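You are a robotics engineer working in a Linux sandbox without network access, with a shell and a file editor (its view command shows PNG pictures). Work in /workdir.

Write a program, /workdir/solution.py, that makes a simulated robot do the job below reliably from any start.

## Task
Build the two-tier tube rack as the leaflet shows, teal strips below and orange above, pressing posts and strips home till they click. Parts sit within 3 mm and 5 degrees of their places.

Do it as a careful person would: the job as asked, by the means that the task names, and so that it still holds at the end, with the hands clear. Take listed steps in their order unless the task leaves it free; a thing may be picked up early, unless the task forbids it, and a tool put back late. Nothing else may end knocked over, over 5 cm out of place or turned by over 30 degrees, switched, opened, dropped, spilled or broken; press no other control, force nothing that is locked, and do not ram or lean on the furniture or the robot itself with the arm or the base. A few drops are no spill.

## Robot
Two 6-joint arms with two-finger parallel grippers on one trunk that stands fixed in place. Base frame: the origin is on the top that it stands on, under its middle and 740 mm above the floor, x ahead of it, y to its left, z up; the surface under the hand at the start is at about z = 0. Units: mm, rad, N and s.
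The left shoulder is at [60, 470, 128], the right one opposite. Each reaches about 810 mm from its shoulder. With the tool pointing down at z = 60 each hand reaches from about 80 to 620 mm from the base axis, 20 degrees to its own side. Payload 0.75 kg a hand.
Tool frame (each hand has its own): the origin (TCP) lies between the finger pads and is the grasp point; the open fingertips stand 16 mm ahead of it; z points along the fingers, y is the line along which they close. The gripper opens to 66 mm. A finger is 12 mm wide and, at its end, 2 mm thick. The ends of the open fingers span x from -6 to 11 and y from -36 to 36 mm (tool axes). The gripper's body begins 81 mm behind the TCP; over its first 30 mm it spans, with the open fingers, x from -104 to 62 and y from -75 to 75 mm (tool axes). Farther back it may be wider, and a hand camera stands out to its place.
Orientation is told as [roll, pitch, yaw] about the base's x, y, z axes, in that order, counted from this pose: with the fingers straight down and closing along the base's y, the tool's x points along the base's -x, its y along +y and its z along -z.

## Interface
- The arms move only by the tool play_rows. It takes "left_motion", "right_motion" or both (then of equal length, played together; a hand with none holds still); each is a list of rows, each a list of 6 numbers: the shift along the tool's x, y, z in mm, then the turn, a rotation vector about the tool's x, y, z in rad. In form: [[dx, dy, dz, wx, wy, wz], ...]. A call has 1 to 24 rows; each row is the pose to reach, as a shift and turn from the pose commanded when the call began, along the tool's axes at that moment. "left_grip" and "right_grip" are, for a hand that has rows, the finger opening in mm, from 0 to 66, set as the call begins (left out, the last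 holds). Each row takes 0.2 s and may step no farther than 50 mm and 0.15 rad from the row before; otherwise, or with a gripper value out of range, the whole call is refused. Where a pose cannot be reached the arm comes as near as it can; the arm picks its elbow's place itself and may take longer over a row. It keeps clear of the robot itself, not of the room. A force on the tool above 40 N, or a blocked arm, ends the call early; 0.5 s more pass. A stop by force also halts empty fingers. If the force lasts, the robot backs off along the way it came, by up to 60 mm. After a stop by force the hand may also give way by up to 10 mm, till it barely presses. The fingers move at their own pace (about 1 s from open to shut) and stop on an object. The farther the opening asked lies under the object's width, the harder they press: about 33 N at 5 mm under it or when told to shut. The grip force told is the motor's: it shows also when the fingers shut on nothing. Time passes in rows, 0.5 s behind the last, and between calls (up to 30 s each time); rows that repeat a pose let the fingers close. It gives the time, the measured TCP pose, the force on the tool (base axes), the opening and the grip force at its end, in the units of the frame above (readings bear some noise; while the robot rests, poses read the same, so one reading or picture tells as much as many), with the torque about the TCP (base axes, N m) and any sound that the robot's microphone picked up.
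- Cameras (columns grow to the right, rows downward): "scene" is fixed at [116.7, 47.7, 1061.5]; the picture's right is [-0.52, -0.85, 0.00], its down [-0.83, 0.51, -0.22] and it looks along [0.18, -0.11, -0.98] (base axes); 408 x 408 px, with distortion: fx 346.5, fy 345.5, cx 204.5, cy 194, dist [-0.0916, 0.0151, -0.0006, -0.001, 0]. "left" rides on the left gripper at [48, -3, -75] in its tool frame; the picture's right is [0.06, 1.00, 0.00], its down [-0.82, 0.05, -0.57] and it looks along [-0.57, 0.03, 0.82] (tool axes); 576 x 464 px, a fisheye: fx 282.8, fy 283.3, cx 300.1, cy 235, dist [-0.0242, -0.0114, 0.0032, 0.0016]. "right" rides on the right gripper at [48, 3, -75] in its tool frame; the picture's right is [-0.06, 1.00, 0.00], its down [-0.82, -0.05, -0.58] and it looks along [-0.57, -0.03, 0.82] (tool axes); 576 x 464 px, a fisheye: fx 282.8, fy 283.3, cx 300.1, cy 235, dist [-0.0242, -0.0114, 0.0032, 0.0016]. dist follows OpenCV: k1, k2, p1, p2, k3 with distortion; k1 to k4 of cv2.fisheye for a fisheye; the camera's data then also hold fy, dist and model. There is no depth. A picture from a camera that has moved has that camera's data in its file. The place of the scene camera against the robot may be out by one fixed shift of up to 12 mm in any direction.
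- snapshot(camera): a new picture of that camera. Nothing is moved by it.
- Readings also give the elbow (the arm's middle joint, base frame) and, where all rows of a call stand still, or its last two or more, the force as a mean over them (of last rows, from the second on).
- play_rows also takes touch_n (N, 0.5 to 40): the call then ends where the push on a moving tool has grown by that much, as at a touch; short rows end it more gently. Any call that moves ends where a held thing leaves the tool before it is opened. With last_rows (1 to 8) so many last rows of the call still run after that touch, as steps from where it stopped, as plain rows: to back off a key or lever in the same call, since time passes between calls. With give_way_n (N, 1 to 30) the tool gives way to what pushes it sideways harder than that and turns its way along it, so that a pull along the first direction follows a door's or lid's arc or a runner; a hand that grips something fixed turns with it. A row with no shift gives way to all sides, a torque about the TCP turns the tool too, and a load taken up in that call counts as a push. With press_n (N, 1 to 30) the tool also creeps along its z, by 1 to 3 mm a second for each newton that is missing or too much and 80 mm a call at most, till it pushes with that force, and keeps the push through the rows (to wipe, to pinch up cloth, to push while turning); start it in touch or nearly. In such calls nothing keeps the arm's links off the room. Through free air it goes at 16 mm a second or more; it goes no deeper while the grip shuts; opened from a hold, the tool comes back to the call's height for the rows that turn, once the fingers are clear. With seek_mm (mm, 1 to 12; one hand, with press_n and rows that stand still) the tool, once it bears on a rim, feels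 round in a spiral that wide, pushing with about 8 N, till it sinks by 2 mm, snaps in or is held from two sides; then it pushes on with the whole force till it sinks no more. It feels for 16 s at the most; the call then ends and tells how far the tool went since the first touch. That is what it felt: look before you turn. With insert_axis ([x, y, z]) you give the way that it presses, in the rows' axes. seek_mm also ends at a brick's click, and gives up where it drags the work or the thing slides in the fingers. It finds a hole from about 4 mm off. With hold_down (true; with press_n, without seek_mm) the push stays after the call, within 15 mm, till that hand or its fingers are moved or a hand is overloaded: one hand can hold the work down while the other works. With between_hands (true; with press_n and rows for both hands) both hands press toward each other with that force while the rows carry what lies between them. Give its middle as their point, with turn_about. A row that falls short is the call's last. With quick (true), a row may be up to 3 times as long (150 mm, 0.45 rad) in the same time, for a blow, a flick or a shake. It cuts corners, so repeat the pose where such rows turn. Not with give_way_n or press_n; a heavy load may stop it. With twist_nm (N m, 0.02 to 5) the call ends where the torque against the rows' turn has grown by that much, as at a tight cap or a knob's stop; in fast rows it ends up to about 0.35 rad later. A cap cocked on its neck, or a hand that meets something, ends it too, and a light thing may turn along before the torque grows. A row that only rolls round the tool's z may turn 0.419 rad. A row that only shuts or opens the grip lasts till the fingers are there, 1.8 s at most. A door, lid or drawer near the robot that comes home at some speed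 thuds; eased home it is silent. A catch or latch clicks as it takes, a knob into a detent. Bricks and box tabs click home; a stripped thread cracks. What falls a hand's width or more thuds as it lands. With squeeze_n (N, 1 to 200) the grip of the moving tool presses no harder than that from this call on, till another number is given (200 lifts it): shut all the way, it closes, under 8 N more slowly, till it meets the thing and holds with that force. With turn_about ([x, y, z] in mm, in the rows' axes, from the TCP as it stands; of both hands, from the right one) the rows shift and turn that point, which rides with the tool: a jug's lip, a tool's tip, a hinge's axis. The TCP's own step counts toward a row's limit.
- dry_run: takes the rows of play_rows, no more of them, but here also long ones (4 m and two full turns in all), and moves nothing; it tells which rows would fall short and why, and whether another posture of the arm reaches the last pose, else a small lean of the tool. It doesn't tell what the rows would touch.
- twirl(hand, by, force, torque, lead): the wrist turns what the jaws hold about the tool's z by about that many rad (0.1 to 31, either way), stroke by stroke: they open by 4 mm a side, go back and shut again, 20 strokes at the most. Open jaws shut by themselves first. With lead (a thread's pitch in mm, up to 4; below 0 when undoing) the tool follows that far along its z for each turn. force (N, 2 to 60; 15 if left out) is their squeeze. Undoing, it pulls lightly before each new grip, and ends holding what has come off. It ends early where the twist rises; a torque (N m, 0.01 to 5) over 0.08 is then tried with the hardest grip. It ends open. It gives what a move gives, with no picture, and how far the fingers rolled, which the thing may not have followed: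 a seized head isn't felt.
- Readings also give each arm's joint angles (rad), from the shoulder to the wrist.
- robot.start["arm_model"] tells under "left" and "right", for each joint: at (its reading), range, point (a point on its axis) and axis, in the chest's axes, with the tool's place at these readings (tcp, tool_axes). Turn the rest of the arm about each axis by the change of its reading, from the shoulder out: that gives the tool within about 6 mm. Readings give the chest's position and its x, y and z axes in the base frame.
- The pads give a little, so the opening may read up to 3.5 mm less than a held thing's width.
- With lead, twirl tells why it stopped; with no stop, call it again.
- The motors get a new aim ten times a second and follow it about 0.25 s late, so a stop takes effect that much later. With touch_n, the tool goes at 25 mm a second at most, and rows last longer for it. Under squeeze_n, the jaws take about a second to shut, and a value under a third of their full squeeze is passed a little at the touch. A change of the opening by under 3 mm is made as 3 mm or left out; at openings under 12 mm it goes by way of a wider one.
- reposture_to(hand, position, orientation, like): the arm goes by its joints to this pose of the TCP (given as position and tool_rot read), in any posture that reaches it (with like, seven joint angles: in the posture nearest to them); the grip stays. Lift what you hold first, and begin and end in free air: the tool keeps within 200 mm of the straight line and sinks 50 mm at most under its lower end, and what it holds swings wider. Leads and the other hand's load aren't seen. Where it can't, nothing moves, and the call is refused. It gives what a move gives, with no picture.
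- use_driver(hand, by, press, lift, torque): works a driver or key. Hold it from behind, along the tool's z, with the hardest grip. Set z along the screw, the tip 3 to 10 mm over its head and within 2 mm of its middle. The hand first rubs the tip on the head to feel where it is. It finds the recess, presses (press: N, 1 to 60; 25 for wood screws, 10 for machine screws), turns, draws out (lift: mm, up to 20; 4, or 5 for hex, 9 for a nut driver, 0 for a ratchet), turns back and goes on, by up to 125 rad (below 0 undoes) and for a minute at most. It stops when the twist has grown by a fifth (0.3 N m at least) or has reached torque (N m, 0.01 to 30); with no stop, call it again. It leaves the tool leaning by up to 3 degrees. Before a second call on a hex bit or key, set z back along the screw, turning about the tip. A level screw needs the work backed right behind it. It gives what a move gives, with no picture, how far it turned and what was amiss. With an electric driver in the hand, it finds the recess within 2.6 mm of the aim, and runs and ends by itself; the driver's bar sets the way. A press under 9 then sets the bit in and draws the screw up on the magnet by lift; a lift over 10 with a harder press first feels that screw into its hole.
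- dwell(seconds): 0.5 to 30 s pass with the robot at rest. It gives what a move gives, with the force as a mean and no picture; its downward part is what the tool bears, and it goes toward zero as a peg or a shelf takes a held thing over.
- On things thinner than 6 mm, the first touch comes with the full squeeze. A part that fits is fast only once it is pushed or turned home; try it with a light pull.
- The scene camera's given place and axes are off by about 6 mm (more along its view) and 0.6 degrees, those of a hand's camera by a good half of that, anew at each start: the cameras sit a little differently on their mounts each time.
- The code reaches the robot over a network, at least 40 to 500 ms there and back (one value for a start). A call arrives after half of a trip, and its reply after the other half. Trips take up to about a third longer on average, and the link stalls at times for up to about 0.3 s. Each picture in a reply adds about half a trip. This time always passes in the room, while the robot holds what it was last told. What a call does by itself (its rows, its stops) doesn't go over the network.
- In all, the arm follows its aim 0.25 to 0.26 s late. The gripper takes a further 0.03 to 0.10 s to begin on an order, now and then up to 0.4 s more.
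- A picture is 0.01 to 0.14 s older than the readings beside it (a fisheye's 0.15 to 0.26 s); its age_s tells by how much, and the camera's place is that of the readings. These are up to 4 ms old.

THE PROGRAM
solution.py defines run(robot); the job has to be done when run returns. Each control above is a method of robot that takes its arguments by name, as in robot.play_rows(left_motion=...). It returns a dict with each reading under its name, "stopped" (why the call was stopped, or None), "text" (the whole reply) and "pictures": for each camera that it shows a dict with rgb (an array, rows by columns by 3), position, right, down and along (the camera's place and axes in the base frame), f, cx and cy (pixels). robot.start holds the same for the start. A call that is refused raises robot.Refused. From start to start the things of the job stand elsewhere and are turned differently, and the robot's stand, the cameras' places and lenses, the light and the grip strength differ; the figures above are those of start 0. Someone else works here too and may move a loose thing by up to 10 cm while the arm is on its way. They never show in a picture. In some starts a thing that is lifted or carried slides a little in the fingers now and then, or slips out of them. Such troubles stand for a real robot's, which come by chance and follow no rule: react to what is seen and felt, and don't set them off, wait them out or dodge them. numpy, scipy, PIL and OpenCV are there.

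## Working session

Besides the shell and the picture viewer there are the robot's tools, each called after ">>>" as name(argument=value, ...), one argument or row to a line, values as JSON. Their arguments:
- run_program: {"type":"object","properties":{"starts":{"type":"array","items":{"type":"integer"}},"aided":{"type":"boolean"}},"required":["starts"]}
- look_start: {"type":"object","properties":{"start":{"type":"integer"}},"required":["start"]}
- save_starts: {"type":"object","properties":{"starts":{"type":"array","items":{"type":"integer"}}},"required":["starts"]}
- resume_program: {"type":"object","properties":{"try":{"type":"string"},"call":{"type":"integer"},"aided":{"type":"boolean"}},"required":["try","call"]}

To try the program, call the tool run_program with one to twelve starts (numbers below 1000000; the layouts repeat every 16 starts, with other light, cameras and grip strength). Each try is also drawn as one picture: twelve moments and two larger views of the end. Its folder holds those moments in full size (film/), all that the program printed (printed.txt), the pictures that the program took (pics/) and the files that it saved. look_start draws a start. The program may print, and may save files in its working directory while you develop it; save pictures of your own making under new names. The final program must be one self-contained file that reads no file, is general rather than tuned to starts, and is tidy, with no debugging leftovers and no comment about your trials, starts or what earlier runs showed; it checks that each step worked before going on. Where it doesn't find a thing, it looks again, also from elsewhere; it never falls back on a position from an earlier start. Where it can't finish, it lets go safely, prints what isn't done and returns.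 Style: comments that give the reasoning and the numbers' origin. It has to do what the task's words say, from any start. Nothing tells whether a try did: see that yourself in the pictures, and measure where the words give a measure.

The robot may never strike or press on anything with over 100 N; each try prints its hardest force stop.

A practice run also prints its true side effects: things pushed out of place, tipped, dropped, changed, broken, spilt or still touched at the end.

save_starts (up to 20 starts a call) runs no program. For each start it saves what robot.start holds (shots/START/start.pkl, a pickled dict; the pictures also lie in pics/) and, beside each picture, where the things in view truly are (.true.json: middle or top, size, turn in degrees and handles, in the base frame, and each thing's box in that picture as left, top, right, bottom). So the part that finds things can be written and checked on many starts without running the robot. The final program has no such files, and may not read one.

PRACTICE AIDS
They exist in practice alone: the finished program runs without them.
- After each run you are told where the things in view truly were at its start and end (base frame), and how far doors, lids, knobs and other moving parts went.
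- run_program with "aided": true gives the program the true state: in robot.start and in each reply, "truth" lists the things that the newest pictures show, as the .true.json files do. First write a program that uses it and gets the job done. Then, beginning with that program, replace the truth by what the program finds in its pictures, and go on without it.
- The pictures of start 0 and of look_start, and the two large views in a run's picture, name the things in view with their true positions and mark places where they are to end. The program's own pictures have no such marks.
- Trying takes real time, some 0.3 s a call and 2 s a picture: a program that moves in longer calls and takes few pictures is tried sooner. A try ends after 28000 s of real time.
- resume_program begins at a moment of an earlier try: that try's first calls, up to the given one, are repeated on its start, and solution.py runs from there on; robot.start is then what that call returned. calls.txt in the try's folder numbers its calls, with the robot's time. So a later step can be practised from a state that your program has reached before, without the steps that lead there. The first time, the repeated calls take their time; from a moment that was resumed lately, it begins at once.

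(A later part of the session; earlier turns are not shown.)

```bash
cd /workdir; cat src/e_find.py src/f_plan.py
```

```text
# ---------------------------------------------------------------- finding things on the table

CELL = 2.0      # mm a pixel in a plan view
GROUND = np.stack(np.meshgrid(np.arange(-60, 760, CELL), np.arange(-780, 560, CELL), indexing="ij"), -1)


class Shot(Picture):
    """A hand camera's picture with its fingers masked; the arm's calibration gives `camera` and `cov`."""

    def __init__(self, data, arm):
        super().__init__(data)
        self.arm, self.q = arm, arm.q
        self.mask = finger_mask(self, arm.mount, arm.opening)
        self.locate()

    def locate(self):
        self.camera = self.arm.true_pose(self.q) @ self.arm.mount
        self.cov = self.arm.calibration.camera_cov(self.arm, self.q, False)

    @property
    def white(self):
        return self.arm.white

    def shows(self, points, camera=None):
        uv = self.pixels(apply(inverse(self.camera if camera is None else camera), points))
        return self.inside(uv, 8) & (self.colours(uv[None], self.mask)[0] == 0)

    def range_of(self, place):
        return np.linalg.norm(place[:3, 3] - self.camera[:3, 3])


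class PlanView:
    """A picture laid out on a level plane as (log brightness, log red/green, log blue/green)."""

    def __init__(self, picture, height):
        camera, white, self.height = picture.camera, picture.white, height
        points = np.dstack([GROUND, np.full(GROUND.shape[:2], float(height))])
        uv = picture.pixels(apply(inverse(camera), points))
        # Beyond 55 degrees from the vertical, things hide each other and a pixel covers several mm.
        steep = np.linalg.norm(GROUND - camera[:2, 3], axis=-1) < 1.43 * (camera[2, 3] - height)
        valid = picture.inside(uv) & steep & (picture.colours(uv, picture.mask) == 0)
        r, g, b = np.moveaxis(np.log(picture.colours(uv, picture.rgb) + 8), -1, 0)
        top, left, rows, columns = np.array(cv2.boundingRect(valid.astype(np.uint8)))[[1, 0, 3, 2]]
        self.crop = np.s_[top:top + max(rows, 1), left:left + max(columns, 1)]
        self.image = np.dstack([(r + g + b) / 3, r - g - white[0], b - g - white[1], valid])[self.crop].astype(np.float32)
        self.corner = GROUND[top, left]

    def turned(self, angle):
        """The view resampled with its rows running along `angle`, and the map from (row, column) to base x, y."""
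        axes = np.array([[-np.sin(angle), np.cos(angle)], [np.cos(angle), np.sin(angle)]]).T
        size = np.ceil(np.abs(axes.T) @ self.image.shape[:2]).astype(int) + 2
        shift = np.array(self.image.shape[:2]) / 2 - axes @ size / 2
        warp = np.column_stack([axes, shift])[::-1][:, [1, 0, 2]]
        image = cv2.warpAffine(self.image, warp, tuple(size[::-1].tolist()),
                               flags=cv2.INTER_LINEAR | cv2.WARP_INVERSE_MAP)
        return image, np.column_stack([CELL * axes, self.corner + CELL * shift])


def box_mean(image, along, across):
    return cv2.blur(image, (int(along / CELL) | 1, int(across / CELL) | 1), borderType=cv2.BORDER_CONSTANT)


def both_sides(image, distance, axis=0):
    return np.roll(image, int(distance / CELL), axis), np.roll(image, -int(distance / CELL), axis)


def ramp(x, low, high):
    return np.clip((x - low) / (high - low), 0, 1)


def best_peaks(score, to_base, angle, least):
    rows, columns = np.nonzero((score > least) & (score == cv2.dilate(score, np.ones((9, 31), np.uint8))))
    return [(score[r, c], to_base @ [r, c, 1], angle) for r, c in zip(rows, columns)]


def find_plates(view):
    """Places where a bright plate lies between two dark rails, the likeliest first."""
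    found = []
    for angle in np.arange(0, np.pi, np.pi / 36):
        image, to_base = view.turned(angle)
        valid = (image[..., 3] > 0.99).astype(np.float32)

        def level(along, across):
            seen = box_mean(valid, along, across)
            return np.where(seen > 0.3, box_mean(image[..., 0] * valid, along, across) / (seen + 1e-6), np.nan)

        rails = np.fmax(*both_sides(level(16, 170), RAIL_X, 1))
        rims = np.fmin(*both_sides(level(150, 24), 86))
        beyond = np.fmax(*both_sides(level(150, 20), 122))
        middle = level(150, 150)
        score = np.minimum(middle, rims) - rails + 1.5 * np.minimum(rims - beyond, 0.5)
        found += best_peaks(np.nan_to_num(score).astype(np.float32), to_base, angle, 0.5)
    return [pose((*xy, 0), rot_z(angle)) for _, xy, angle in sorted(found, key=lambda f: -f[0])]


def bar_evidence(image, kind):
    """How much each pixel looks like the middle line of such a part lying along the rows, from 0 to 1.

    Against the white plate, the table has red/green -0.06 and blue/green -0.07, wood 0.25 and -0.5,
    steel 0 and 0.04; the strips' red/green is beyond 0.6 either way; a rail is half as bright as the table.
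    """
    core = box_mean(image, 10, 6)
    light, red, blue = core[..., 0], core[..., 1], core[..., 2]
    if kind in RODS:
        sides = [np.max([ramp(blue - s[..., 2], 0.02, 0.07), ramp(np.abs(red - s[..., 1]), 0.12, 0.25),
                         ramp(np.abs(light - s[..., 0]), 0.15, 0.35) * ramp(blue, -0.03, 0.01)], axis=0)
                 for s in both_sides(core, 12)]
        around = np.minimum(*both_sides(light, 22))
        return (np.minimum(*sides) * ramp(blue, -0.12, -0.04) * ramp(np.abs(red), 0.25, 0.12)
                * ramp(light - around, -0.6, -0.35))
    if kind == "rail":
        wide = box_mean(image[..., 0], 14, 18)
        return ramp(np.minimum(*both_sides(light, 22)) - wide, 0.15, 0.5) * ramp(np.abs(red), 0.25, 0.12)
    coloured = ramp(image[..., 1] * (1 if kind == "orange strip" else -1), 0.42, 0.6)
    return box_mean(coloured, 2, 18) - np.minimum(*both_sides(box_mean(coloured, 2, 6), 20))


def find_bars(view, kinds):
    """Parts lying flat: (score, kind, place). A part scores by the share of its length that shows."""
    found = []
    for angle in np.arange(0, np.pi, np.pi / 60):
        image, to_base = view.turned(angle)
        valid = box_mean(image[..., 3], 10, 26) > 0.99
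        for kind in kinds:
            evidence, length = bar_evidence(image, kind) * valid, LENGTH[kind]
            overrun = np.maximum(*both_sides(box_mean(evidence, 24, 2), length / 2 + 16, 1))
            score = box_mean(1.3 * evidence - 0.3 * valid, length, 6) - 0.2 * overrun
            for value, xy, _ in best_peaks(score.astype(np.float32), to_base, angle, 0.33):
                found.append((value, kind, pose((*xy, view.height if kind in RODS else 0), rot_z(angle))))
    return found


def find_post_tops(shots):
    """Standing posts: a dark hole at a post's height that several pictures agree on."""
    votes, views = np.zeros(GROUND.shape[:2]), np.zeros(GROUND.shape[:2])
    for shot in shots:
        view = PlanView(shot, POST_LENGTH + 6)
        light, size = view.image[..., 0], cv2.getStructuringElement(cv2.MORPH_ELLIPSE, (9, 9))
        hole = cv2.morphologyEx(cv2.GaussianBlur(light, (0, 0), 1.0), cv2.MORPH_BLACKHAT, size)
        valid = cv2.erode(view.image[..., 3], size, borderValue=0)
        votes[view.crop] += valid * cv2.GaussianBlur(cv2.dilate(ramp(hole, 0.15, 0.7), np.ones((3, 3))), (0, 0), 0.7)
        views[view.crop] += valid
    score = (votes / (views + 1.2)).astype(np.float32)
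    peaks = (score > 0.25) & (score == cv2.dilate(score, np.ones((13, 13), np.uint8)))
    return [(value, "post", pose((*xy, POST_LENGTH / 2 + 6), rot_y(-np.pi / 2)))
            for value, xy in zip(score[peaks], GROUND[peaks])]


class Thing(Body):
    """A loose part, or one in the rack."""

    def __init__(self, kind, place, cov=None):
        super().__init__(PIECES[kind], place, cov)
        self.kind, self.length = kind, LENGTH[kind]
        if kind == "post" and self.standing:
            self.pieces = STANDING_POST

    @property
    def standing(self):
        return abs(self.place[2, 0]) > 0.8

    def line(self, count=2):
        return apply(self.place, np.outer(np.linspace(-0.5, 0.5, count), X * self.length))

    def doubt(self, scale=1.0):
        """How far off a place from a plan view may be: strips and rails lie flat, rods may lie on other things."""
        if self.standing:
            return spread(3, 3 * scale, 3 * scale, 0, 0.03, 0.03)
        if self.kind in RODS:
            return spread(8 * scale, 4 * scale, 6, 0, 0.04, 0.03 * scale)
        return spread(5 * scale, 4 * scale, 1, 0.01, 0.01, 0.04 * scale)

    def overlaps(self, other, gap):
        """Whether a good part of this thing lies within `gap` of the other's middle line."""
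        points = apply(inverse(other.place), self.line(9))
        off = np.hypot(np.maximum(np.abs(points[:, 0]) - other.length / 2, 0), points[:, 1])
        if self.standing:
            off = np.linalg.norm((self.line(9) - other.place[:3, 3])[:, :2], axis=1)
        return (off < gap).mean() > 0.4

    def fit(self, shots, others=()):
        """Refines the pose picture by picture, the fullest view first; gives the share of edges found."""
        shares = [shot.shows(self.line(7)).mean() / shot.range_of(self.place) for shot in shots]
        seen = found = 0
        hiding = [Body(other.pieces, other.place, traced=False) for other in others]
        for i in np.argsort(shares)[::-1][:4]:
            if shares[i] > 0.5 * max(shares):
                _, cov = align(shots[i], shots[i].camera, shots[i].cov, [self] + hiding, shots[i].mask)
                self.cov = cov[6:12, 6:12]
                seen, found = seen + self.seen, found + self.seen * self.support
        self.seen, self.support = seen, found / max(seen, 1)
        return self.support


# ---------------------------------------------------------------- keeping clear

def disc(radius):
    return cv2.getStructuringElement(cv2.MORPH_ELLIPSE, (2 * int(radius / CELL) + 1,) * 2)


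def cells_of(points):
    return np.clip(np.rint((points[..., :2] - GROUND[0, 0]) / CELL).astype(int), 0, np.array(GROUND.shape[:2]) - 1)


def paint(heights, a, b, half):
    """Raises the heights within `half` of the line from a to b to that line."""
    a, b = np.asarray(a, float), np.asarray(b, float)
    low, high = cells_of(np.minimum(a, b) - half), cells_of(np.maximum(a, b) + half) + 1
    window = np.s_[low[0]:high[0], low[1]:high[1]]
    offset, along = GROUND[window] - a[:2], (b - a)[:2]
    share = np.clip(offset @ along / (along @ along + 1e-6), 0, 1)
    near = np.linalg.norm(offset - share[..., None] * along, axis=-1) <= half
    heights[window] = np.maximum(heights[window], near * (a[2] + share * (b[2] - a[2])))


def paint_thing(heights, kind, place):
    half = LENGTH[kind] / 2
    if kind in RODS:
        paint(heights, *apply(place, [(-half, 0, 0), (half, 0, 0)]) + 5 * Z, 5.5)
    else:
        low = (half - 9, 9.5, RAIL_TOP) if kind == "rail" else (half - 9, 9.5, 8.1)
        high = (PIN_Y, 3, 34) if kind == "rail" else (23, 5, 13.7)
        for x, width, top in (low, high):
            paint(heights, *apply(place, [(-x, 0, top), (x, 0, top)]), width)


def furniture(views):
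    """The heights of walls, leaflet and the robot's own feet, and where wood (cradles, post block) stands."""
    bare, wood, seen = np.zeros((3,) + GROUND.shape[:2], np.float32)
    for view in views:
        _, red, blue, valid = np.moveaxis(cv2.blur(view.image, (5, 5)), -1, 0)
        valid = valid > 0.99
        bare[view.crop] += valid & ((red + blue < -0.06) & (red - blue < 0.2) | (red > 0.45))   # or an orange strip
        wood[view.crop] += valid & (red > 0.1) & (blue < -0.25) & (red < 0.45)
        seen[view.crop] += valid
    bare = cv2.morphologyEx((bare > 0.3 * seen).astype(np.uint8), cv2.MORPH_OPEN, disc(8))
    bare = cv2.morphologyEx(bare, cv2.MORPH_CLOSE, disc(16)) > 0
    wood = cv2.morphologyEx((wood > 0.45 * seen).astype(np.uint8), cv2.MORPH_OPEN, disc(6))
    x, y = np.moveaxis(GROUND, -1, 0)
    # Where the green table ends ahead, a leaflet leans back; where it ends at a side, something tall stands.
    last_x = np.where(bare, x, 520).max(0, initial=520)
    heights = np.clip(1.6 * (x - last_x), 0, 300).astype(np.float32)
    heights[y < np.where(bare, y, -570).min(1, keepdims=True, initial=-570)] = 600
    heights[(y > 530) & (x > 250)] = 350
    paint(heights, (0, 0, 600), (-60, 0, 600), 50)      # the pole between the arms
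    for side in SIGN:
        foot = shoulder_of(side) * [1, 1, 0]
        paint(heights, foot + 14 * Z, foot + 14 * Z, 108)
        paint(heights, foot + 180 * Z, foot + 180 * Z - 60 * X, 72)
    return heights, cv2.morphologyEx(wood, cv2.MORPH_CLOSE, disc(10)) > 0


class Relief:
    """The heights of all that stands on the table, widened by 2, 8 and 20 mm. Going straight up is always free."""

    def __init__(self, heights):
        self.levels = [cv2.dilate(heights, disc(radius)) for radius in (2, 8, 20)]

    def depths(self, points):
        """For each set of points, how far its deepest one is under each of the three reliefs."""
        at = cells_of(points)
        at = at[..., 0] * GROUND.shape[1] + at[..., 1]
        return [np.maximum(level.ravel()[at] - np.maximum(points[..., 2], 0), 0).max(-1) for level in self.levels]

    def cost(self, points):
        touch, close, near = self.depths(points)
        return (6 * np.minimum(touch / 2, 1) + 0.3 * np.minimum(touch, 60) + 2 * np.minimum(close / 8, 1)
                + np.minimum(near / 20, 1) + 0.8 * np.maximum(0.5 - points[..., 2].min(-1), 0))


def grid_of(*axes):
    return np.stack(np.meshgrid(*axes), -1).reshape(-1, len(axes))


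def hand_points(opening):
    """Points on the hand, in tool axes. The fingers flare backward; the body is as the task states it."""
    back = np.array([0, 4, 9, 16, 26, 38, 52, 68.0])[:, None]
    parts = [np.hstack([x + dx * back, k * (opening / 2 + y + dy * back), TIP - back])
             for k in (1, -1) for x, dx in ((-1.6, -0.364), (3.3, -0.08), (8.3, 0.2)) for y, dy in ((0, 0.1), (1.7, 0.44))]
    return np.concatenate(parts + [
        grid_of(np.linspace(-45, 31, 4), np.linspace(-75, 75, 7), [-72, -105, -130]),
        grid_of([-104, -80, -60], [-25, 0, 25], [-80, -110, -135]),     # the far lobe
        grid_of([45, 62], [-18, 18], [-66, -105]),                      # the camera
        grid_of([-40, 0, 40], [-40, 40], [-165, -200])])


def arm_points(arm, tools, q, carried):
    """Points carried by the tool, with some under the forearm, for a stack of tool poses and their readings."""
    elbow = arm.shoulder + UPPER_ARM * pointing(q[:, 0], q[:, 1])
    along = pointing(q[:, 0], q[:, 1] + q[:, 2])
    forearm = elbow[:, None] + np.linspace(100, FOREARM, 7)[:, None] * along[:, None] - 42 * Z
    return np.concatenate([apply(tools, carried), forearm], 1)


def strain(q):
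    return np.where(slack(q) > 0, 3 * np.maximum(1 - slack(q) / 0.2, 0) ** 2, np.inf)


def pose_costs(arm, tools, opening, relief, lift):
    """For tool poses that must be reached from `lift` above: a cost for lack of room and for joints near their ends."""
    q = arm.joints(tools)
    cost = np.maximum(strain(q), strain(arm.joints(shifted(tools, lift * Z))))
    ok = np.isfinite(cost)
    if ok.any():
        cost[ok] += relief.cost(arm_points(arm, tools[ok], q[ok], hand_points(opening)))
    return cost


# ---------------------------------------------------------------- choosing a grasp

OPENING = {"tube": 24, "post": 26, "teal strip": 26, "orange strip": 26, "rail": 33}
WIDTH = {"tube": 12, "post": 12, "teal strip": 11.2, "orange strip": 11.2, "rail": 19.9}
LIFT = 45.0     # straight up by this much frees a part from the block, the cradle or the rack


def grasp(tilt, along, depth, height=0.0):
    """The tool in a part's axes: leaning by `tilt`, the fingers' middle line meets (along, 0, height) `depth` behind the tips."""
    R = rot_y(-tilt) @ DOWN
    return pose((along, 0, height) - R @ [3.3, 0, TIP - depth], R)


def grasps_for(kind):
    """Tool poses in the part's axes, and what speaks against each: leaning, holding off the middle, holding shallowly."""
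    found = []
    if kind == "post":
        for lean, depth in grid_of(np.radians([0, 12, 24, 34, 44, 54, 62]), [2, 9]):
            for k in (1, -1):
                found.append((grasp(k * (np.pi / 2 - lean), -k * (POST_LENGTH / 2 - 20), depth),
                              ((lean - 0.45) / 0.5) ** 2 + 4 * (depth < 5)))
    for tilt in np.radians([0, 10, -10, 20, -20, 30, -30, 40, -40] if kind != "post" else []):
        corner = 5 * abs(np.sin(tilt))      # a leaning fingertip's lower corner is this far under its middle
        if kind == "tube":
            for along, (under, shallow) in [(a, u) for a in (0, 20, -20, 40, -40) for u in ((9, 0), (5.2, 0.5), (3.8, 2))]:
                found.append((grasp(tilt, along, (under - corner) / np.cos(tilt)), (tilt / 0.5) ** 2 + (along / 32) ** 2 + shallow))
        else:
            # A strip is held by its rib, the tips just over its shoulders; a rail by the solid part under its pockets.
            tips, places = (3.0, (0, 14, -14, 28, -28)) if kind == "rail" else (8.7, (0, 10, -10, 18, -18))
            for along in places:
                found.append((grasp(tilt, along, 0, tips + corner), (tilt / 0.4) ** 2 + (along / 14) ** 2))
    if kind == "rail":
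        found += [(pose(rotation=rot_z(np.pi)) @ G, cost) for G, cost in found]
    return np.array([G for G, _ in found]), np.array([cost for _, cost in found])


def turns_for(kind):
    """The turns that leave a part as it is, and what speaks against holding it so."""
    ends = [np.eye(3)] if kind == "rail" else [np.eye(3), rot_z(np.pi)]
    rolls = {"tube": np.radians([0, 9, -9, 18, -18, 27, -27]), "post": np.arange(24) * np.pi / 12}.get(kind, [0.0])
    return (np.array([pose(rotation=rot_x(roll) @ end) for end in ends for roll in rolls]),
            np.array([(roll / 0.25) ** 2 * (kind == "tube") for _ in ends for roll in rolls]))


GRASPS = {kind: grasps_for(kind) for kind in PIECES}
TURNS = {kind: turns_for(kind) for kind in PIECES}


def best_turns(arm, kind, place, grasps, relief):
    """For each grasp, the best of the part's equal poses at this place: (costs, poses)."""
    turns, dislike = TURNS[kind]
    places = place @ turns
    tools = places[None] @ grasps[:, None]
    costs = pose_costs(arm, tools.reshape(-1, 4, 4), OPENING[kind], relief, LIFT).reshape(len(grasps), -1) + dislike
    return costs.min(1), places[costs.argmin(1)]


# ---------------------------------------------------------------- ways and viewpoints

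def raised(arm, q, by):
    """Readings with the tool higher by so much; where the arm is too short for that, it draws the hand in."""
    T = shifted(arm.true_pose(q), by * Z)
    inward = unit((arm.shoulder - T[:3, 3]) * [1, 1, 0])
    readings = arm.joints(np.array([shifted(T, inward * d) for d in np.arange(0, 200, 4)]))
    return np.clip(readings[np.argmax(readings[:, 2] > JOINT_LOW[2])], JOINT_LOW, JOINT_HIGH)


def way_to(arm, goal, relief, carried):
    """Readings that lead up, across and down to the goal, no higher than is needed to stay well clear."""
    ends = arm.q, goal
    lows = [apply(arm.true_pose(q), carried)[:, 2].min() for q in ends]
    best = None
    for level in np.arange(min(lows), 330, 20):
        up, down = [[raised(arm, q, h) for h in np.linspace(0, level - low, int((level - low) / 30) + 2)]
                    if level > low else [q] for q, low in zip(ends, lows)]
        across = np.linspace(up[-1], down[-1], int(np.abs(up[-1] - down[-1]) @ [30, 30, 25, 10, 12, 8]) + 2)
        points = arm_points(arm, np.array([arm.true_pose(q) for q in across]), across, carried)
        points[..., 2] -= 14
        # Near a wall the ends themselves are within the margin; no height helps there.
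        _, close, near = relief.depths(points)
        risk = close.max() + np.where(near < 150, near, 0).max() + max(-points[..., 2].min(), 0)
        if best is None or risk < best[0] - 1:
            best = risk, up[1:] + arm.swing_way(up[-1], down[-1]) + down[::-1][1:]
        if risk == 0:
            break
    return best[1]


def vantage(arm, points, near, relief, carried, opening, rng, distance=220):
    """Readings close to `near` at which the camera shows most of the points; each call draws other candidates."""
    count = 1500
    turns = Rotation.from_rotvec(rng.normal(size=(count, 3)) * rng.uniform(0.02, 0.5, (count, 1))).as_matrix()
    tools = np.tile(np.eye(4), (count, 1, 1))
    tools[:, :3, :3] = turns @ arm.true_pose(near)[:3, :3]
    # The camera sees from 12 degrees on its own side of the tool's z to 25 on the other, and on between the fingers.
    sight = unit(np.column_stack([rng.uniform(-0.7, 0.1, count), rng.normal(0, 0.12, count), np.ones(count)]))
    ranges = distance * rng.uniform(0.8, 1.7, count)
    tools[:, :3, 3] = points.mean(0) - np.einsum("nij,nj->ni", tools[:, :3, :3], sight * ranges[:, None] + arm.mount[:3, 3])
    q = arm.joints(tools)
    ok = slack(q) > 0.02
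    if not ok.any():
        return None
    tools, q, ranges = tools[ok], q[ok], ranges[ok]
    cameras = tools @ arm.mount
    rays = points - cameras[:, None, :3, 3]
    uv = arm.lens.pixels(rays @ cameras[:, :3, :3])
    shown = arm.lens.inside(uv, 22) & (arm.lens.colours(uv, finger_mask(arm.lens, arm.mount, opening - 6)) == 0)
    cost = (14 * (1 - shown.mean(1)) + np.abs(q - near) @ [3, 2, 2, 2.5, 2.5, 1.5] + 2 * ranges / distance + 0.3 * strain(q)
            + 4 * (1 + unit(rays.mean(1))[:, 2]) + 5 * relief.cost(arm_points(arm, tools, q, carried) - 22 * Z))
    return q[cost.argmin()]
```

```bash
cd /workdir; cat src/g_world.py src/h_job.py
```

```text
# ---------------------------------------------------------------- what stands where

POST_FOOT = 12.0        # a post's lower end, above the table
UPPER_FOOT = 128.0      # an upper rail's foot


def tier(foot, strip):
    return [("tube", [pose((0, i * POCKET_PITCH, foot + POCKET_FLOOR + TUBE_RADIUS)) for i in range(-2, 3)]),
            (strip, [pose((k * RAIL_X, 0, foot + RAIL_TOP - 1.5), rot_z(np.pi / 2)) for k in (1, -1)])]


# The leaflet's steps 2 to 7: a kind of part, and its seats in the rack's axes.
STEPS = (tier(PLATE_TOP, "teal strip")
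         + [("post", [pose((x, y, POST_FOOT + POST_LENGTH / 2), rot_y(-np.pi / 2))
                      for x, y in grid_of([-RAIL_X, RAIL_X], [-POST_Y, POST_Y])]),
            ("rail", [rail_place(k, UPPER_FOOT) @ inverse(ALONG) for k in (1, -1)])]
         + tier(UPPER_FOOT, "orange strip"))
COUNT = {kind: sum(len(seats) for other, seats in STEPS if other == kind) for kind in PIECES}

# Where each hand looks down at first: x, y (towards its own side) and its heading; together they cover the table.
OVERVIEWS = [(350, -30, -1.0), (370, 80, -1.57), (370, 330, -1.57), (170, 230, 0), (350, 230, 0), (540, 230, 0)]
BY_THE_WALL = [(520, 440, 0), (400, 470, 1.57), (250, 440, 0)]


class Failed(Exception):
    """A step that cannot be done."""


def upright(place):
    """A lying rod's place, rolled so that its z points up."""
    along = place[:3, 0]
    if abs(along[2]) > 0.8:
        return place
    across = unit(np.cross(Z, along))
    return pose(place[:3, 3], np.column_stack([along, across, np.cross(along, across)]))


class World:
    """The arms, the rack with what is built in, and the loose parts; and the ways to look at them."""

    def __init__(self, robot):
        self.calibration = Calibration()
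        self.arms = [Arm(robot, side, self.calibration) for side in SIGN]
        self.rng = np.random.default_rng(1)
        self.loose, self.built = [], []
        self.fixed = self.wood = None
        self.busy = None
        for arm in self.arms:
            arm.find_fingers(arm.lens)
            arm.take_command()

    # ------------------------------------------------------------ room

    def relief(self, without=None):
        heights, rack = self.fixed.copy(), self.calibration.rack
        # Wood is as high as a cradle's ribs, except for the floor between them under a cradled tube. Any other
        # raised tube lies on something, perhaps unseen, that the fingers must not take along.
        floor = np.zeros_like(heights)
        for thing in self.loose:
            if self.cradled(thing):
                paint(floor, *apply(thing.place, [(-30, 0, 0), (30, 0, 0)]), 26)
                for x in (-68, 68):
                    paint(heights, *apply(upright(thing.place), [(x, -20, 5), (x, 20, 5)]), 8)
            elif thing.kind == "tube" and thing.place[2, 3] > 12:
                paint(heights, *thing.line() - 4.5 * Z, 12)
        heights = np.maximum(heights, self.wood * np.where(floor > 0, 9, 28)).astype(np.float32)
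        for y in np.linspace(-84, 84, 9):
            paint(heights, *apply(rack, [(-102, y, PLATE_TOP), (102, y, PLATE_TOP)]), 20)
        for k in (1, -1):
            paint_thing(heights, "rail", rack @ rail_place(k, PLATE_TOP) @ inverse(ALONG))
        for part in self.built:
            paint_thing(heights, part.kind, rack @ part.place)
        for thing in self.loose:
            if thing is not without:
                paint_thing(heights, thing.kind, thing.place)
        return Relief(heights)

    def cradled(self, thing):
        """Whether it is a tube at a cradle's height (22 mm), level, with wood beside it."""
        beside = cells_of(apply(upright(thing.place), grid_of([-40, 0, 40], np.arange(-120, 121, 15), [0])))
        return (thing.kind == "tube" and thing.place[2, 3] > 16 and abs(thing.place[2, 0]) < 0.04
                and self.wood[tuple(beside.T)].sum() > 5)

    def carried(self, arm):
        """The points of the hand and of what it holds, in tool axes."""
        points = hand_points(arm.opening)
        if arm.load:
            line = arm.load.line(25) - 6 * arm.true_pose()[2, :3] * (arm.load.kind in RODS)
            points = np.r_[points, line]
        return points

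    def resting(self, arm):
        """Beside its own shoulder, out of the other arm's way and above everything."""
        k = SIGN[arm.side]
        return arm.joints(pose((215, 430 * k, 330), rot_z(-0.25 * k) @ DOWN))

    def call_up(self, arm):
        """One arm works at a time; the other rests."""
        if self.busy not in (None, arm):
            self.travel(self.busy, self.resting(self.busy))
        self.busy = arm

    def travel(self, arm, goal, **options):
        if self.fixed is None:
            return arm.swing(goal, **options)
        return arm.follow(way_to(arm, goal, self.relief(), self.carried(arm)), **options)

    # ------------------------------------------------------------ looking

    def overview(self, arm, target, heading, distance):
        """A picture from above a spot, leaning outward no more than the arm's length requires."""
        target = np.r_[target[:2], 0.0]
        outward = unit((target - arm.shoulder) * [1, 1, 0])
        for lean in np.arange(0, 1.0, 0.06):
            R = rot_vec(lean * np.cross(outward, Z)) @ rot_z(heading) @ rot_y(-0.05) @ DOWN
            q = arm.joints(pose(target - R @ (distance * unit([-0.17, 0, 1]) + arm.mount[:3, 3]), R))
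            if slack(q) > 0:
                self.call_up(arm)
                self.travel(arm, q, hold=1, grip=66)
                return [arm.snapshot()]
        return []

    def look(self, arm, points, near=None, distance=220):
        """A picture that shows the points, taken with the joints close to `near`, so that their errors are alike."""
        self.call_up(arm)
        opening = arm.opening if arm.load else 66
        carried = self.carried(arm) if arm.load else hand_points(opening)
        q = vantage(arm, points, arm.q if near is None else near, self.relief(), carried, opening, self.rng, distance)
        if q is not None:
            self.travel(arm, q, hold=1, grip=None if arm.load else opening)
        return arm.snapshot()

    def rack_bodies(self, place=None):
        """The rack as it is built so far. Rods mirror the rack around them, so they only count as hiding it."""
        place = self.calibration.rack if place is None else place
        solid, rods = list(BASE), []
        for part in self.built:
            (rods if part.kind in RODS else solid).extend((shape, part.place @ T) for shape, T in part.pieces)
        return [Body(solid, place), Body(rods, place, traced=False)]

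    def sight_rack(self, shot, others=()):
        """Measures the camera against the rack, and other bodies with it. False if the rack is not there."""
        arm, bodies = shot.arm, self.rack_bodies()
        shot.locate()
        before = [body.place for body in others]
        camera, cov = align(shot, shot.camera, self.calibration.camera_cov(arm, shot.q, True), bodies + list(others),
                            shot.mask, 3)
        say("    rack", bodies[0].seen, round(bodies[0].support, 2), step_to(shot.camera, camera)[:3],
            [(b.seen, round(b.support, 2), step_to(p, b.place) * [1, 1, 1, 57, 57, 57]) for p, b in zip(before, others)])
        shot.fitted = camera
        if bodies[0].seen < 60 or bodies[0].support < 0.55:
            for body, place in zip(others, before):
                body.place = place
            return False
        self.calibration.learn(arm, shot.q, camera, cov[:6, :6])
        for i, body in enumerate(others):
            body.cov = None if body.cov is None else cov[18 + 6 * i:24 + 6 * i, 18 + 6 * i:24 + 6 * i]
        shot.locate()
        return True

    def find_rack(self, shots):
        """Searches whole pictures for the rack. It looks the same when turned by half, so the nearer turn is kept."""
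        for shot in shots:
            for place in find_plates(PlanView(shot, 15))[:2]:
                if place[:3, 0] @ self.calibration.rack[:3, 0] < 0:
                    place = place @ pose(rotation=rot_z(np.pi))
                bodies = self.rack_bodies(place)
                bodies[0].cov = spread(12, 12, 0, 0, 0, 0.06)
                align(shot, shot.camera, shot.cov, bodies, shot.mask, 3)
                if bodies[0].seen > 250 and bodies[0].support > 0.6:
                    self.calibration.set_rack(bodies[0].place, (25, 25, 0.1))
                    return self.sight_rack(shot)
        return False

    def balance_white(self, arm, shots):
        """The plate is white, which shows the camera's colour cast."""
        spots = apply(self.calibration.rack, grid_of(np.linspace(-70, 70, 8), np.linspace(-80, 80, 8), [PLATE_TOP]))
        colours = np.log(8 + np.concatenate(
            [shot.colours(shot.pixels(apply(inverse(shot.camera), spots))[None])[0, shot.shows(spots)] for shot in shots]))
        colours = colours[colours.max(1) < 5.5]      # not burnt out
        if len(colours):
            arm.white = np.median(colours[:, [0, 2]] - colours[:, [1]], axis=0)

    def sweep(self, arm, jitter=0.0):
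        k = SIGN[arm.side]
        views = np.array(OVERVIEWS + (BY_THE_WALL if k < 0 else []))
        views += jitter * self.rng.uniform(-1, 1, views.shape) * [40, 40, 0.5]
        return [shot for x, y, heading in views for shot in self.overview(arm, (x, k * y), k * heading, 400)]

    def survey(self):
        """Finds the rack, calibrates both arms on it, and lists the loose parts."""
        for arm in self.arms:
            arm.swing(self.resting(arm))
        shots, found = [], False
        for arm in self.arms:
            mine = self.sweep(arm)
            found = found or self.find_rack(mine)
            if not found:
                mine = self.sweep(arm, 1.0)
                if not self.find_rack(mine):
                    raise Failed("the rack's base is not to be seen")
                found = True
            middle = self.calibration.rack[:3, 3]
            heading = np.arctan2(*(middle - arm.shoulder)[1::-1])
            close = self.overview(arm, middle, heading + 0.9, 290) + self.overview(arm, middle, heading - 0.9, 290)
            for shot in mine[:1] + close + mine[1:]:
                self.calibration.travelled(arm.side, 600)
                self.sight_rack(shot)
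            self.calibration.travelled(arm.side, 2000)
            for shot in mine + close:
                shot.locate()
            self.balance_white(arm, mine + close)
            shots += mine
        for shot in shots:
            shot.locate()
        self.fixed, self.wood = furniture([PlanView(shot, 0) for shot in shots])
        self.loose = self.list_things(shots, list(PIECES))

    def list_things(self, shots, kinds):
        """The loose parts of these kinds in the pictures, apart from those already known."""
        bars = [kind for kind in kinds if kind != "post"]
        found = [bar for shot in shots for bar in find_bars(PlanView(shot, 12), bars)] if bars else []
        found += find_post_tops(shots) if "post" in kinds else []
        rack = self.calibration.rack
        known = self.loose + [Thing(part.kind, rack @ part.place) for part in self.built] + [
            Thing("rail", rack @ rail_place(k, PLATE_TOP) @ inverse(ALONG)) for k in (1, -1)]
        things, tried = [], []
        for score, kind, place in sorted(found, key=lambda f: -f[0]):
            thing = Thing(kind, place)
            taken = [other for other in known + things if other.kind == kind]
            if (any(thing.overlaps(other, 16) for other in taken) or score < LEAST_SCORE[kind]
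                    or any(thing.overlaps(other, 5) for other in tried if other.kind == kind)
                    or self.fixed[tuple(cells_of(place[:3, 3]))] > 60):
                continue
            tried.append(Thing(kind, place))
            # A rail's pockets may face either way.
            options = [Thing(kind, place @ pose(rotation=rot_z(turn)), thing.doubt(1.3))
                       for turn in ((0, np.pi) if kind == "rail" else (0,))]
            thing = max(options, key=lambda option: option.fit(shots))
            thing.score = score + thing.support
            say("  candidate", kind, round(score, 2), round(thing.support, 2), thing.place[:3, 3].round())
            if thing.support > LEAST_SUPPORT[kind] and not any(thing.overlaps(other, 10) for other in taken):
                things.append(thing)
        things.sort(key=lambda thing: -thing.score)
        missing = {kind: COUNT[kind] - sum(other.kind == kind for other in self.loose + self.built) for kind in kinds}
        return [thing for kind in kinds for thing in [t for t in things if t.kind == kind][:missing[kind]]]


LEAST_SCORE = {"tube": 0.4, "post": 0.45, "teal strip": 0.33, "orange strip": 0.33, "rail": 0.33}
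LEAST_SUPPORT = {"tube": 0.55, "post": 0.45, "teal strip": 0.35, "orange strip": 0.35, "rail": 0.55}


def say(*words):
    with np.printoptions(precision=1, suppress=True, linewidth=200):
        print(*words)


# ---------------------------------------------------------------- the job

class Plan:
    """A way to move a part: the arm, the tool in the part's axes, and the part's places at both ends."""

    def __init__(self, cost, arm, grasp, source, seat, target):
        self.cost, self.arm, self.grasp = cost, arm, grasp
        self.source, self.seat, self.target = source, seat, target


class Job(World):

    def seat_costs(self, kind, seats):
        """For each arm and grasp, the best seat: (costs, seats' numbers, the part's places in the rack's axes)."""
        rack, relief, (grasps, dislike) = self.calibration.rack, self.relief(), GRASPS[kind]
        table = {}
        for arm in self.arms:
            costs, places = map(np.array, zip(*[best_turns(arm, kind, rack @ seat, grasps, relief) for seat in seats]))
            best, each = costs.argmin(0), np.arange(len(grasps))
            table[arm] = costs[best, each] + dislike, best, inverse(rack) @ places[best, each]
        return table

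    def plan(self, thing, seats, table, arms=None):
        grasps, relief, plans = GRASPS[thing.kind][0], self.relief(thing), []
        place = upright(thing.place) if thing.kind in RODS else thing.place
        for arm in arms or self.arms:
            costs, sources = best_turns(arm, thing.kind, place, grasps, relief)
            seat_costs, numbers, targets = table[arm]
            i = (costs + seat_costs).argmin()
            plans.append(Plan(costs[i] + seat_costs[i], arm, grasps[i], sources[i], seats[numbers[i]], targets[i]))
        return min(plans, key=lambda plan: plan.cost)

    # ------------------------------------------------------------ taking

    def refit(self, thing, shot, cov):
        """Fits a loose part against the camera as the readings place it, so that the arm's errors cancel."""
        trial = Thing(thing.kind, upright(thing.place) if thing.kind in RODS else thing.place, cov)
        others = [Body(other.pieces, other.place, traced=False) for other in self.loose if other is not thing]
        _, cov = align(shot, shot.camera, np.zeros((6, 6)), [trial] + others, shot.mask, 3)
        say("    refit", trial.seen, round(trial.support, 2), trial.place[:3, 3] - thing.place[:3, 3], trial.place[:3, 3],
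            np.degrees(trial.place[2, :2]))
        if trial.seen < 12 or trial.support < LEAST_SUPPORT[thing.kind]:
            return False
        thing.place, thing.cov = trial.place, cov[6:12, 6:12]
        return True

    def take(self, thing, seats, table, plan):
        arm, kind = plan.arm, thing.kind
        ends = thing.line(5) if not thing.standing else thing.line(9)[np.argsort(thing.line(9)[:, 2])[-2:]]
        shot = self.look(arm, ends, arm.joints(plan.source @ plan.grasp), 140 if thing.standing else 200)
        if not self.refit(thing, shot, spread(5, 5, 5, 0.02, 0.03, 0.03)):
            return None
        plan = self.plan(thing, seats, table, [arm])
        if not np.isfinite(plan.cost):
            return None
        turn = inverse(upright(thing.place) if kind in RODS else thing.place) @ plan.source
        above = shifted(plan.source @ plan.grasp, 28 * Z)
        self.travel(arm, arm.joints(above), hold=1, grip=66)
        if not self.refit(thing, arm.snapshot(), spread(1.5, 1.5, 1.0, 0.008, 0.008, 0.008)):
            return None
        source = (upright(thing.place) if kind in RODS else thing.place) @ turn
        tool, tips = source @ plan.grasp, [(3, 0, TIP)]
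        arm.line(shifted(tool, 16 * Z), grip=OPENING[kind], hold=2)
        arm.settle(shifted(tool, 16 * Z), tips, [1.5, 1.5, 4], 2)
        arm.line(tool, pace=10)
        arm.settle(tool, tips, [1.5, 1.5, 0.7], 3)
        say("    at grasp", apply(arm.true_pose(), tips[0]) - apply(tool, tips[0]), arm.force)
        arm.grip(0)
        arm.grip(0)
        say("    closed", arm.opening, arm.reply[arm.side + "_grip_force"], apply(arm.true_pose(), tips[0]) - apply(tool, tips[0]))
        # Closing centres the part between the fingers and turns it into their plane.
        hold = inverse(arm.true_pose()) @ source
        along = unit(hold[:3, 0] * [1, 0, 1])
        across = Y * np.sign(hold[1, 1])
        hold = pose(hold[:3, 3] * [1, 0, 1], np.column_stack([along, across, np.cross(along, across)]))
        self.loose.remove(thing)
        arm.load = Thing(kind, hold, spread(1.5, 0.3, 1.2, 0.02, 0.015, 0.006))
        arm.line(shifted(arm.true_pose(), LIFT * Z), pace=15)
        return plan

    # ------------------------------------------------------------ placing

    def sight_load(self, arm, shot):
        """A picture of the held part over the rack corrects both."""
        body = Body(arm.load.pieces, inverse(arm.mount) @ arm.load.place, arm.load.cov, carried=True)
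        seen = self.sight_rack(shot, [body])
        if body.support > 0.5:
            arm.load.place = arm.mount @ body.place
        return seen

    def tool_for(self, arm, place):
        """The tool's pose with the held part at a place in the rack's axes."""
        return self.calibration.rack @ place @ inverse(arm.load.place)

    def hover(self, arm, plan, height):
        """A wide look at the rack, for it may have been moved, and then a close one from over the seat."""
        above = shifted(plan.target, height * Z)
        self.calibration.loosen_rack((2, 2, 0.015))
        top = max(plan.seat[2, 3] * (arm.load.kind != "post"), 30)
        marks = apply(self.calibration.rack, grid_of([-RAIL_X, RAIL_X], np.linspace(-POST_Y, POST_Y, 5), [top]))
        self.sight_load(arm, self.look(arm, marks, arm.joints(self.tool_for(arm, above)), 200))
        self.travel(arm, arm.joints(self.tool_for(arm, above)), hold=1)
        return self.sight_load(arm, arm.snapshot())

    def push_on(self, arm, plan):
        kind = arm.load.kind
        entry = {"post": PLATE_TOP + 20 - POST_FOOT, "rail": POST_FOOT + POST_LENGTH - UPPER_FOOT}.get(kind, 9.5)
        self.hover(arm, plan, entry + 10)
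        if kind == "post":
            keys = [(-POST_LENGTH / 2 * np.sign(plan.target[2, 0]), 0, 0)]
        else:
            keys = np.outer([1, -1], X * (POST_Y if kind == "rail" else PIN_Y))

        def report(word):
            say("    ", word, *(apply(inverse(self.calibration.rack) @ arm.true_pose() @ arm.load.place, keys)
                               - apply(plan.target, keys)), arm.force, arm.opening,
                [l for l in arm.reply["text"].split("\n") if "sound" in l or "click" in l])

        for _ in range(2):
            tool = self.tool_for(arm, shifted(plan.target, (entry + 3) * Z))
            arm.line(tool, pace=8)
            arm.settle(tool, apply(arm.load.place, keys), [0.7, 0.7, 2])
            report("over")
            if not _:
                self.sight_load(arm, arm.snapshot())
        arm.line(self.tool_for(arm, plan.target), pace=4, free=False)
        report("down")
        self.sight_load(arm, arm.snapshot())
        point = apply(self.calibration.rack @ plan.target, keys).mean(0)
        for force in (6, 12, 18, 24, 30):
            arm.press(point, [force - 3, force, force])
            report(f"press {force}")
        self.sight_load(arm, arm.snapshot())
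        arm.press(point, [20, 10, 3])
        report("eased")

    def lay_tube(self, arm, plan):
        """A tube has under 1 mm to spare at each end. So one end is dipped into its pocket and slid to the back wall."""
        self.hover(arm, plan, 28)
        k = 1 if (inverse(plan.target)[:3, :3] @ Z)[0] >= 0 else -1
        k = self.rng.choice([1, -1])
        low = plan.target[:3, 3] + k * TUBE_LENGTH / 2 * X

        def dipped(angle, out, up):
            return self.tool_for(arm, pose(low + k * out * X + up * Z, rot_y(k * angle)) @ pose(-low) @ plan.target)

        ends = arm.load.line()
        arm.line(dipped(0.08, -4.5, 18))
        arm.settle(dipped(0.08, -4.5, 18), ends, [1.5, 1.5, 3], 3)
        for place in (dipped(0.08, -4.5, 2.5), dipped(0.08, 1.5, 2.5), dipped(0.0, 1.2, -0.5)):
            arm.line(place, pace=6, free=False)
            arm.settle(place, ends, [1.5, 1.5, 1.5], 1)
            say("    tube", *(apply(inverse(self.calibration.rack) @ arm.true_pose(), ends) - plan.seat[:3, 3]), arm.force)

    def release(self, arm):
        arm.grip(OPENING[arm.load.kind] - 2)
        arm.load = None
        arm.line(shifted(arm.true_pose(), LIFT * Z), pace=15)

    def fill(self, kind, seats):
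        seats = list(seats)
        for _ in range(len(seats) + 2):
            if not seats:
                break
            table = self.seat_costs(kind, seats)
            plans = [(self.plan(thing, seats, table), thing) for thing in self.loose if thing.kind == kind]
            plan, thing = min(plans, key=lambda p: p[0].cost - 5 * (kind == "tube" and p[1].place[2, 3] > 9 and not self.cradled(p[1])))
            say(kind, [round(p.cost, 1) for p, _ in plans], plan.arm.side, thing.place[:3, 3], "grasp", *plan.grasp[:3, 2:].T)
            if not np.isfinite(plan.cost):
                return
            plan = self.take(thing, seats, table, plan)
            if plan is None:
                continue
            (self.lay_tube if kind == 'tube' else self.push_on)(plan.arm, plan)
            self.release(plan.arm)
            self.built.append(Thing(kind, plan.seat))
            seats = [seat for seat in seats if seat is not plan.seat]
            self.calibration.loosen_rack((2, 2, 0.015))
            self.sight_rack(self.look(plan.arm, apply(self.calibration.rack, self.built[-1].line(5))))


    def build(self, first=0):
        for number, (kind, seats) in list(enumerate(STEPS))[first:]:
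            self.checkpoint(number)
            self.fill(kind, seats)

    def checkpoint(self, number):
        pass


def run(robot):
    job = Job(robot)
    job.survey()
    job.build()
```

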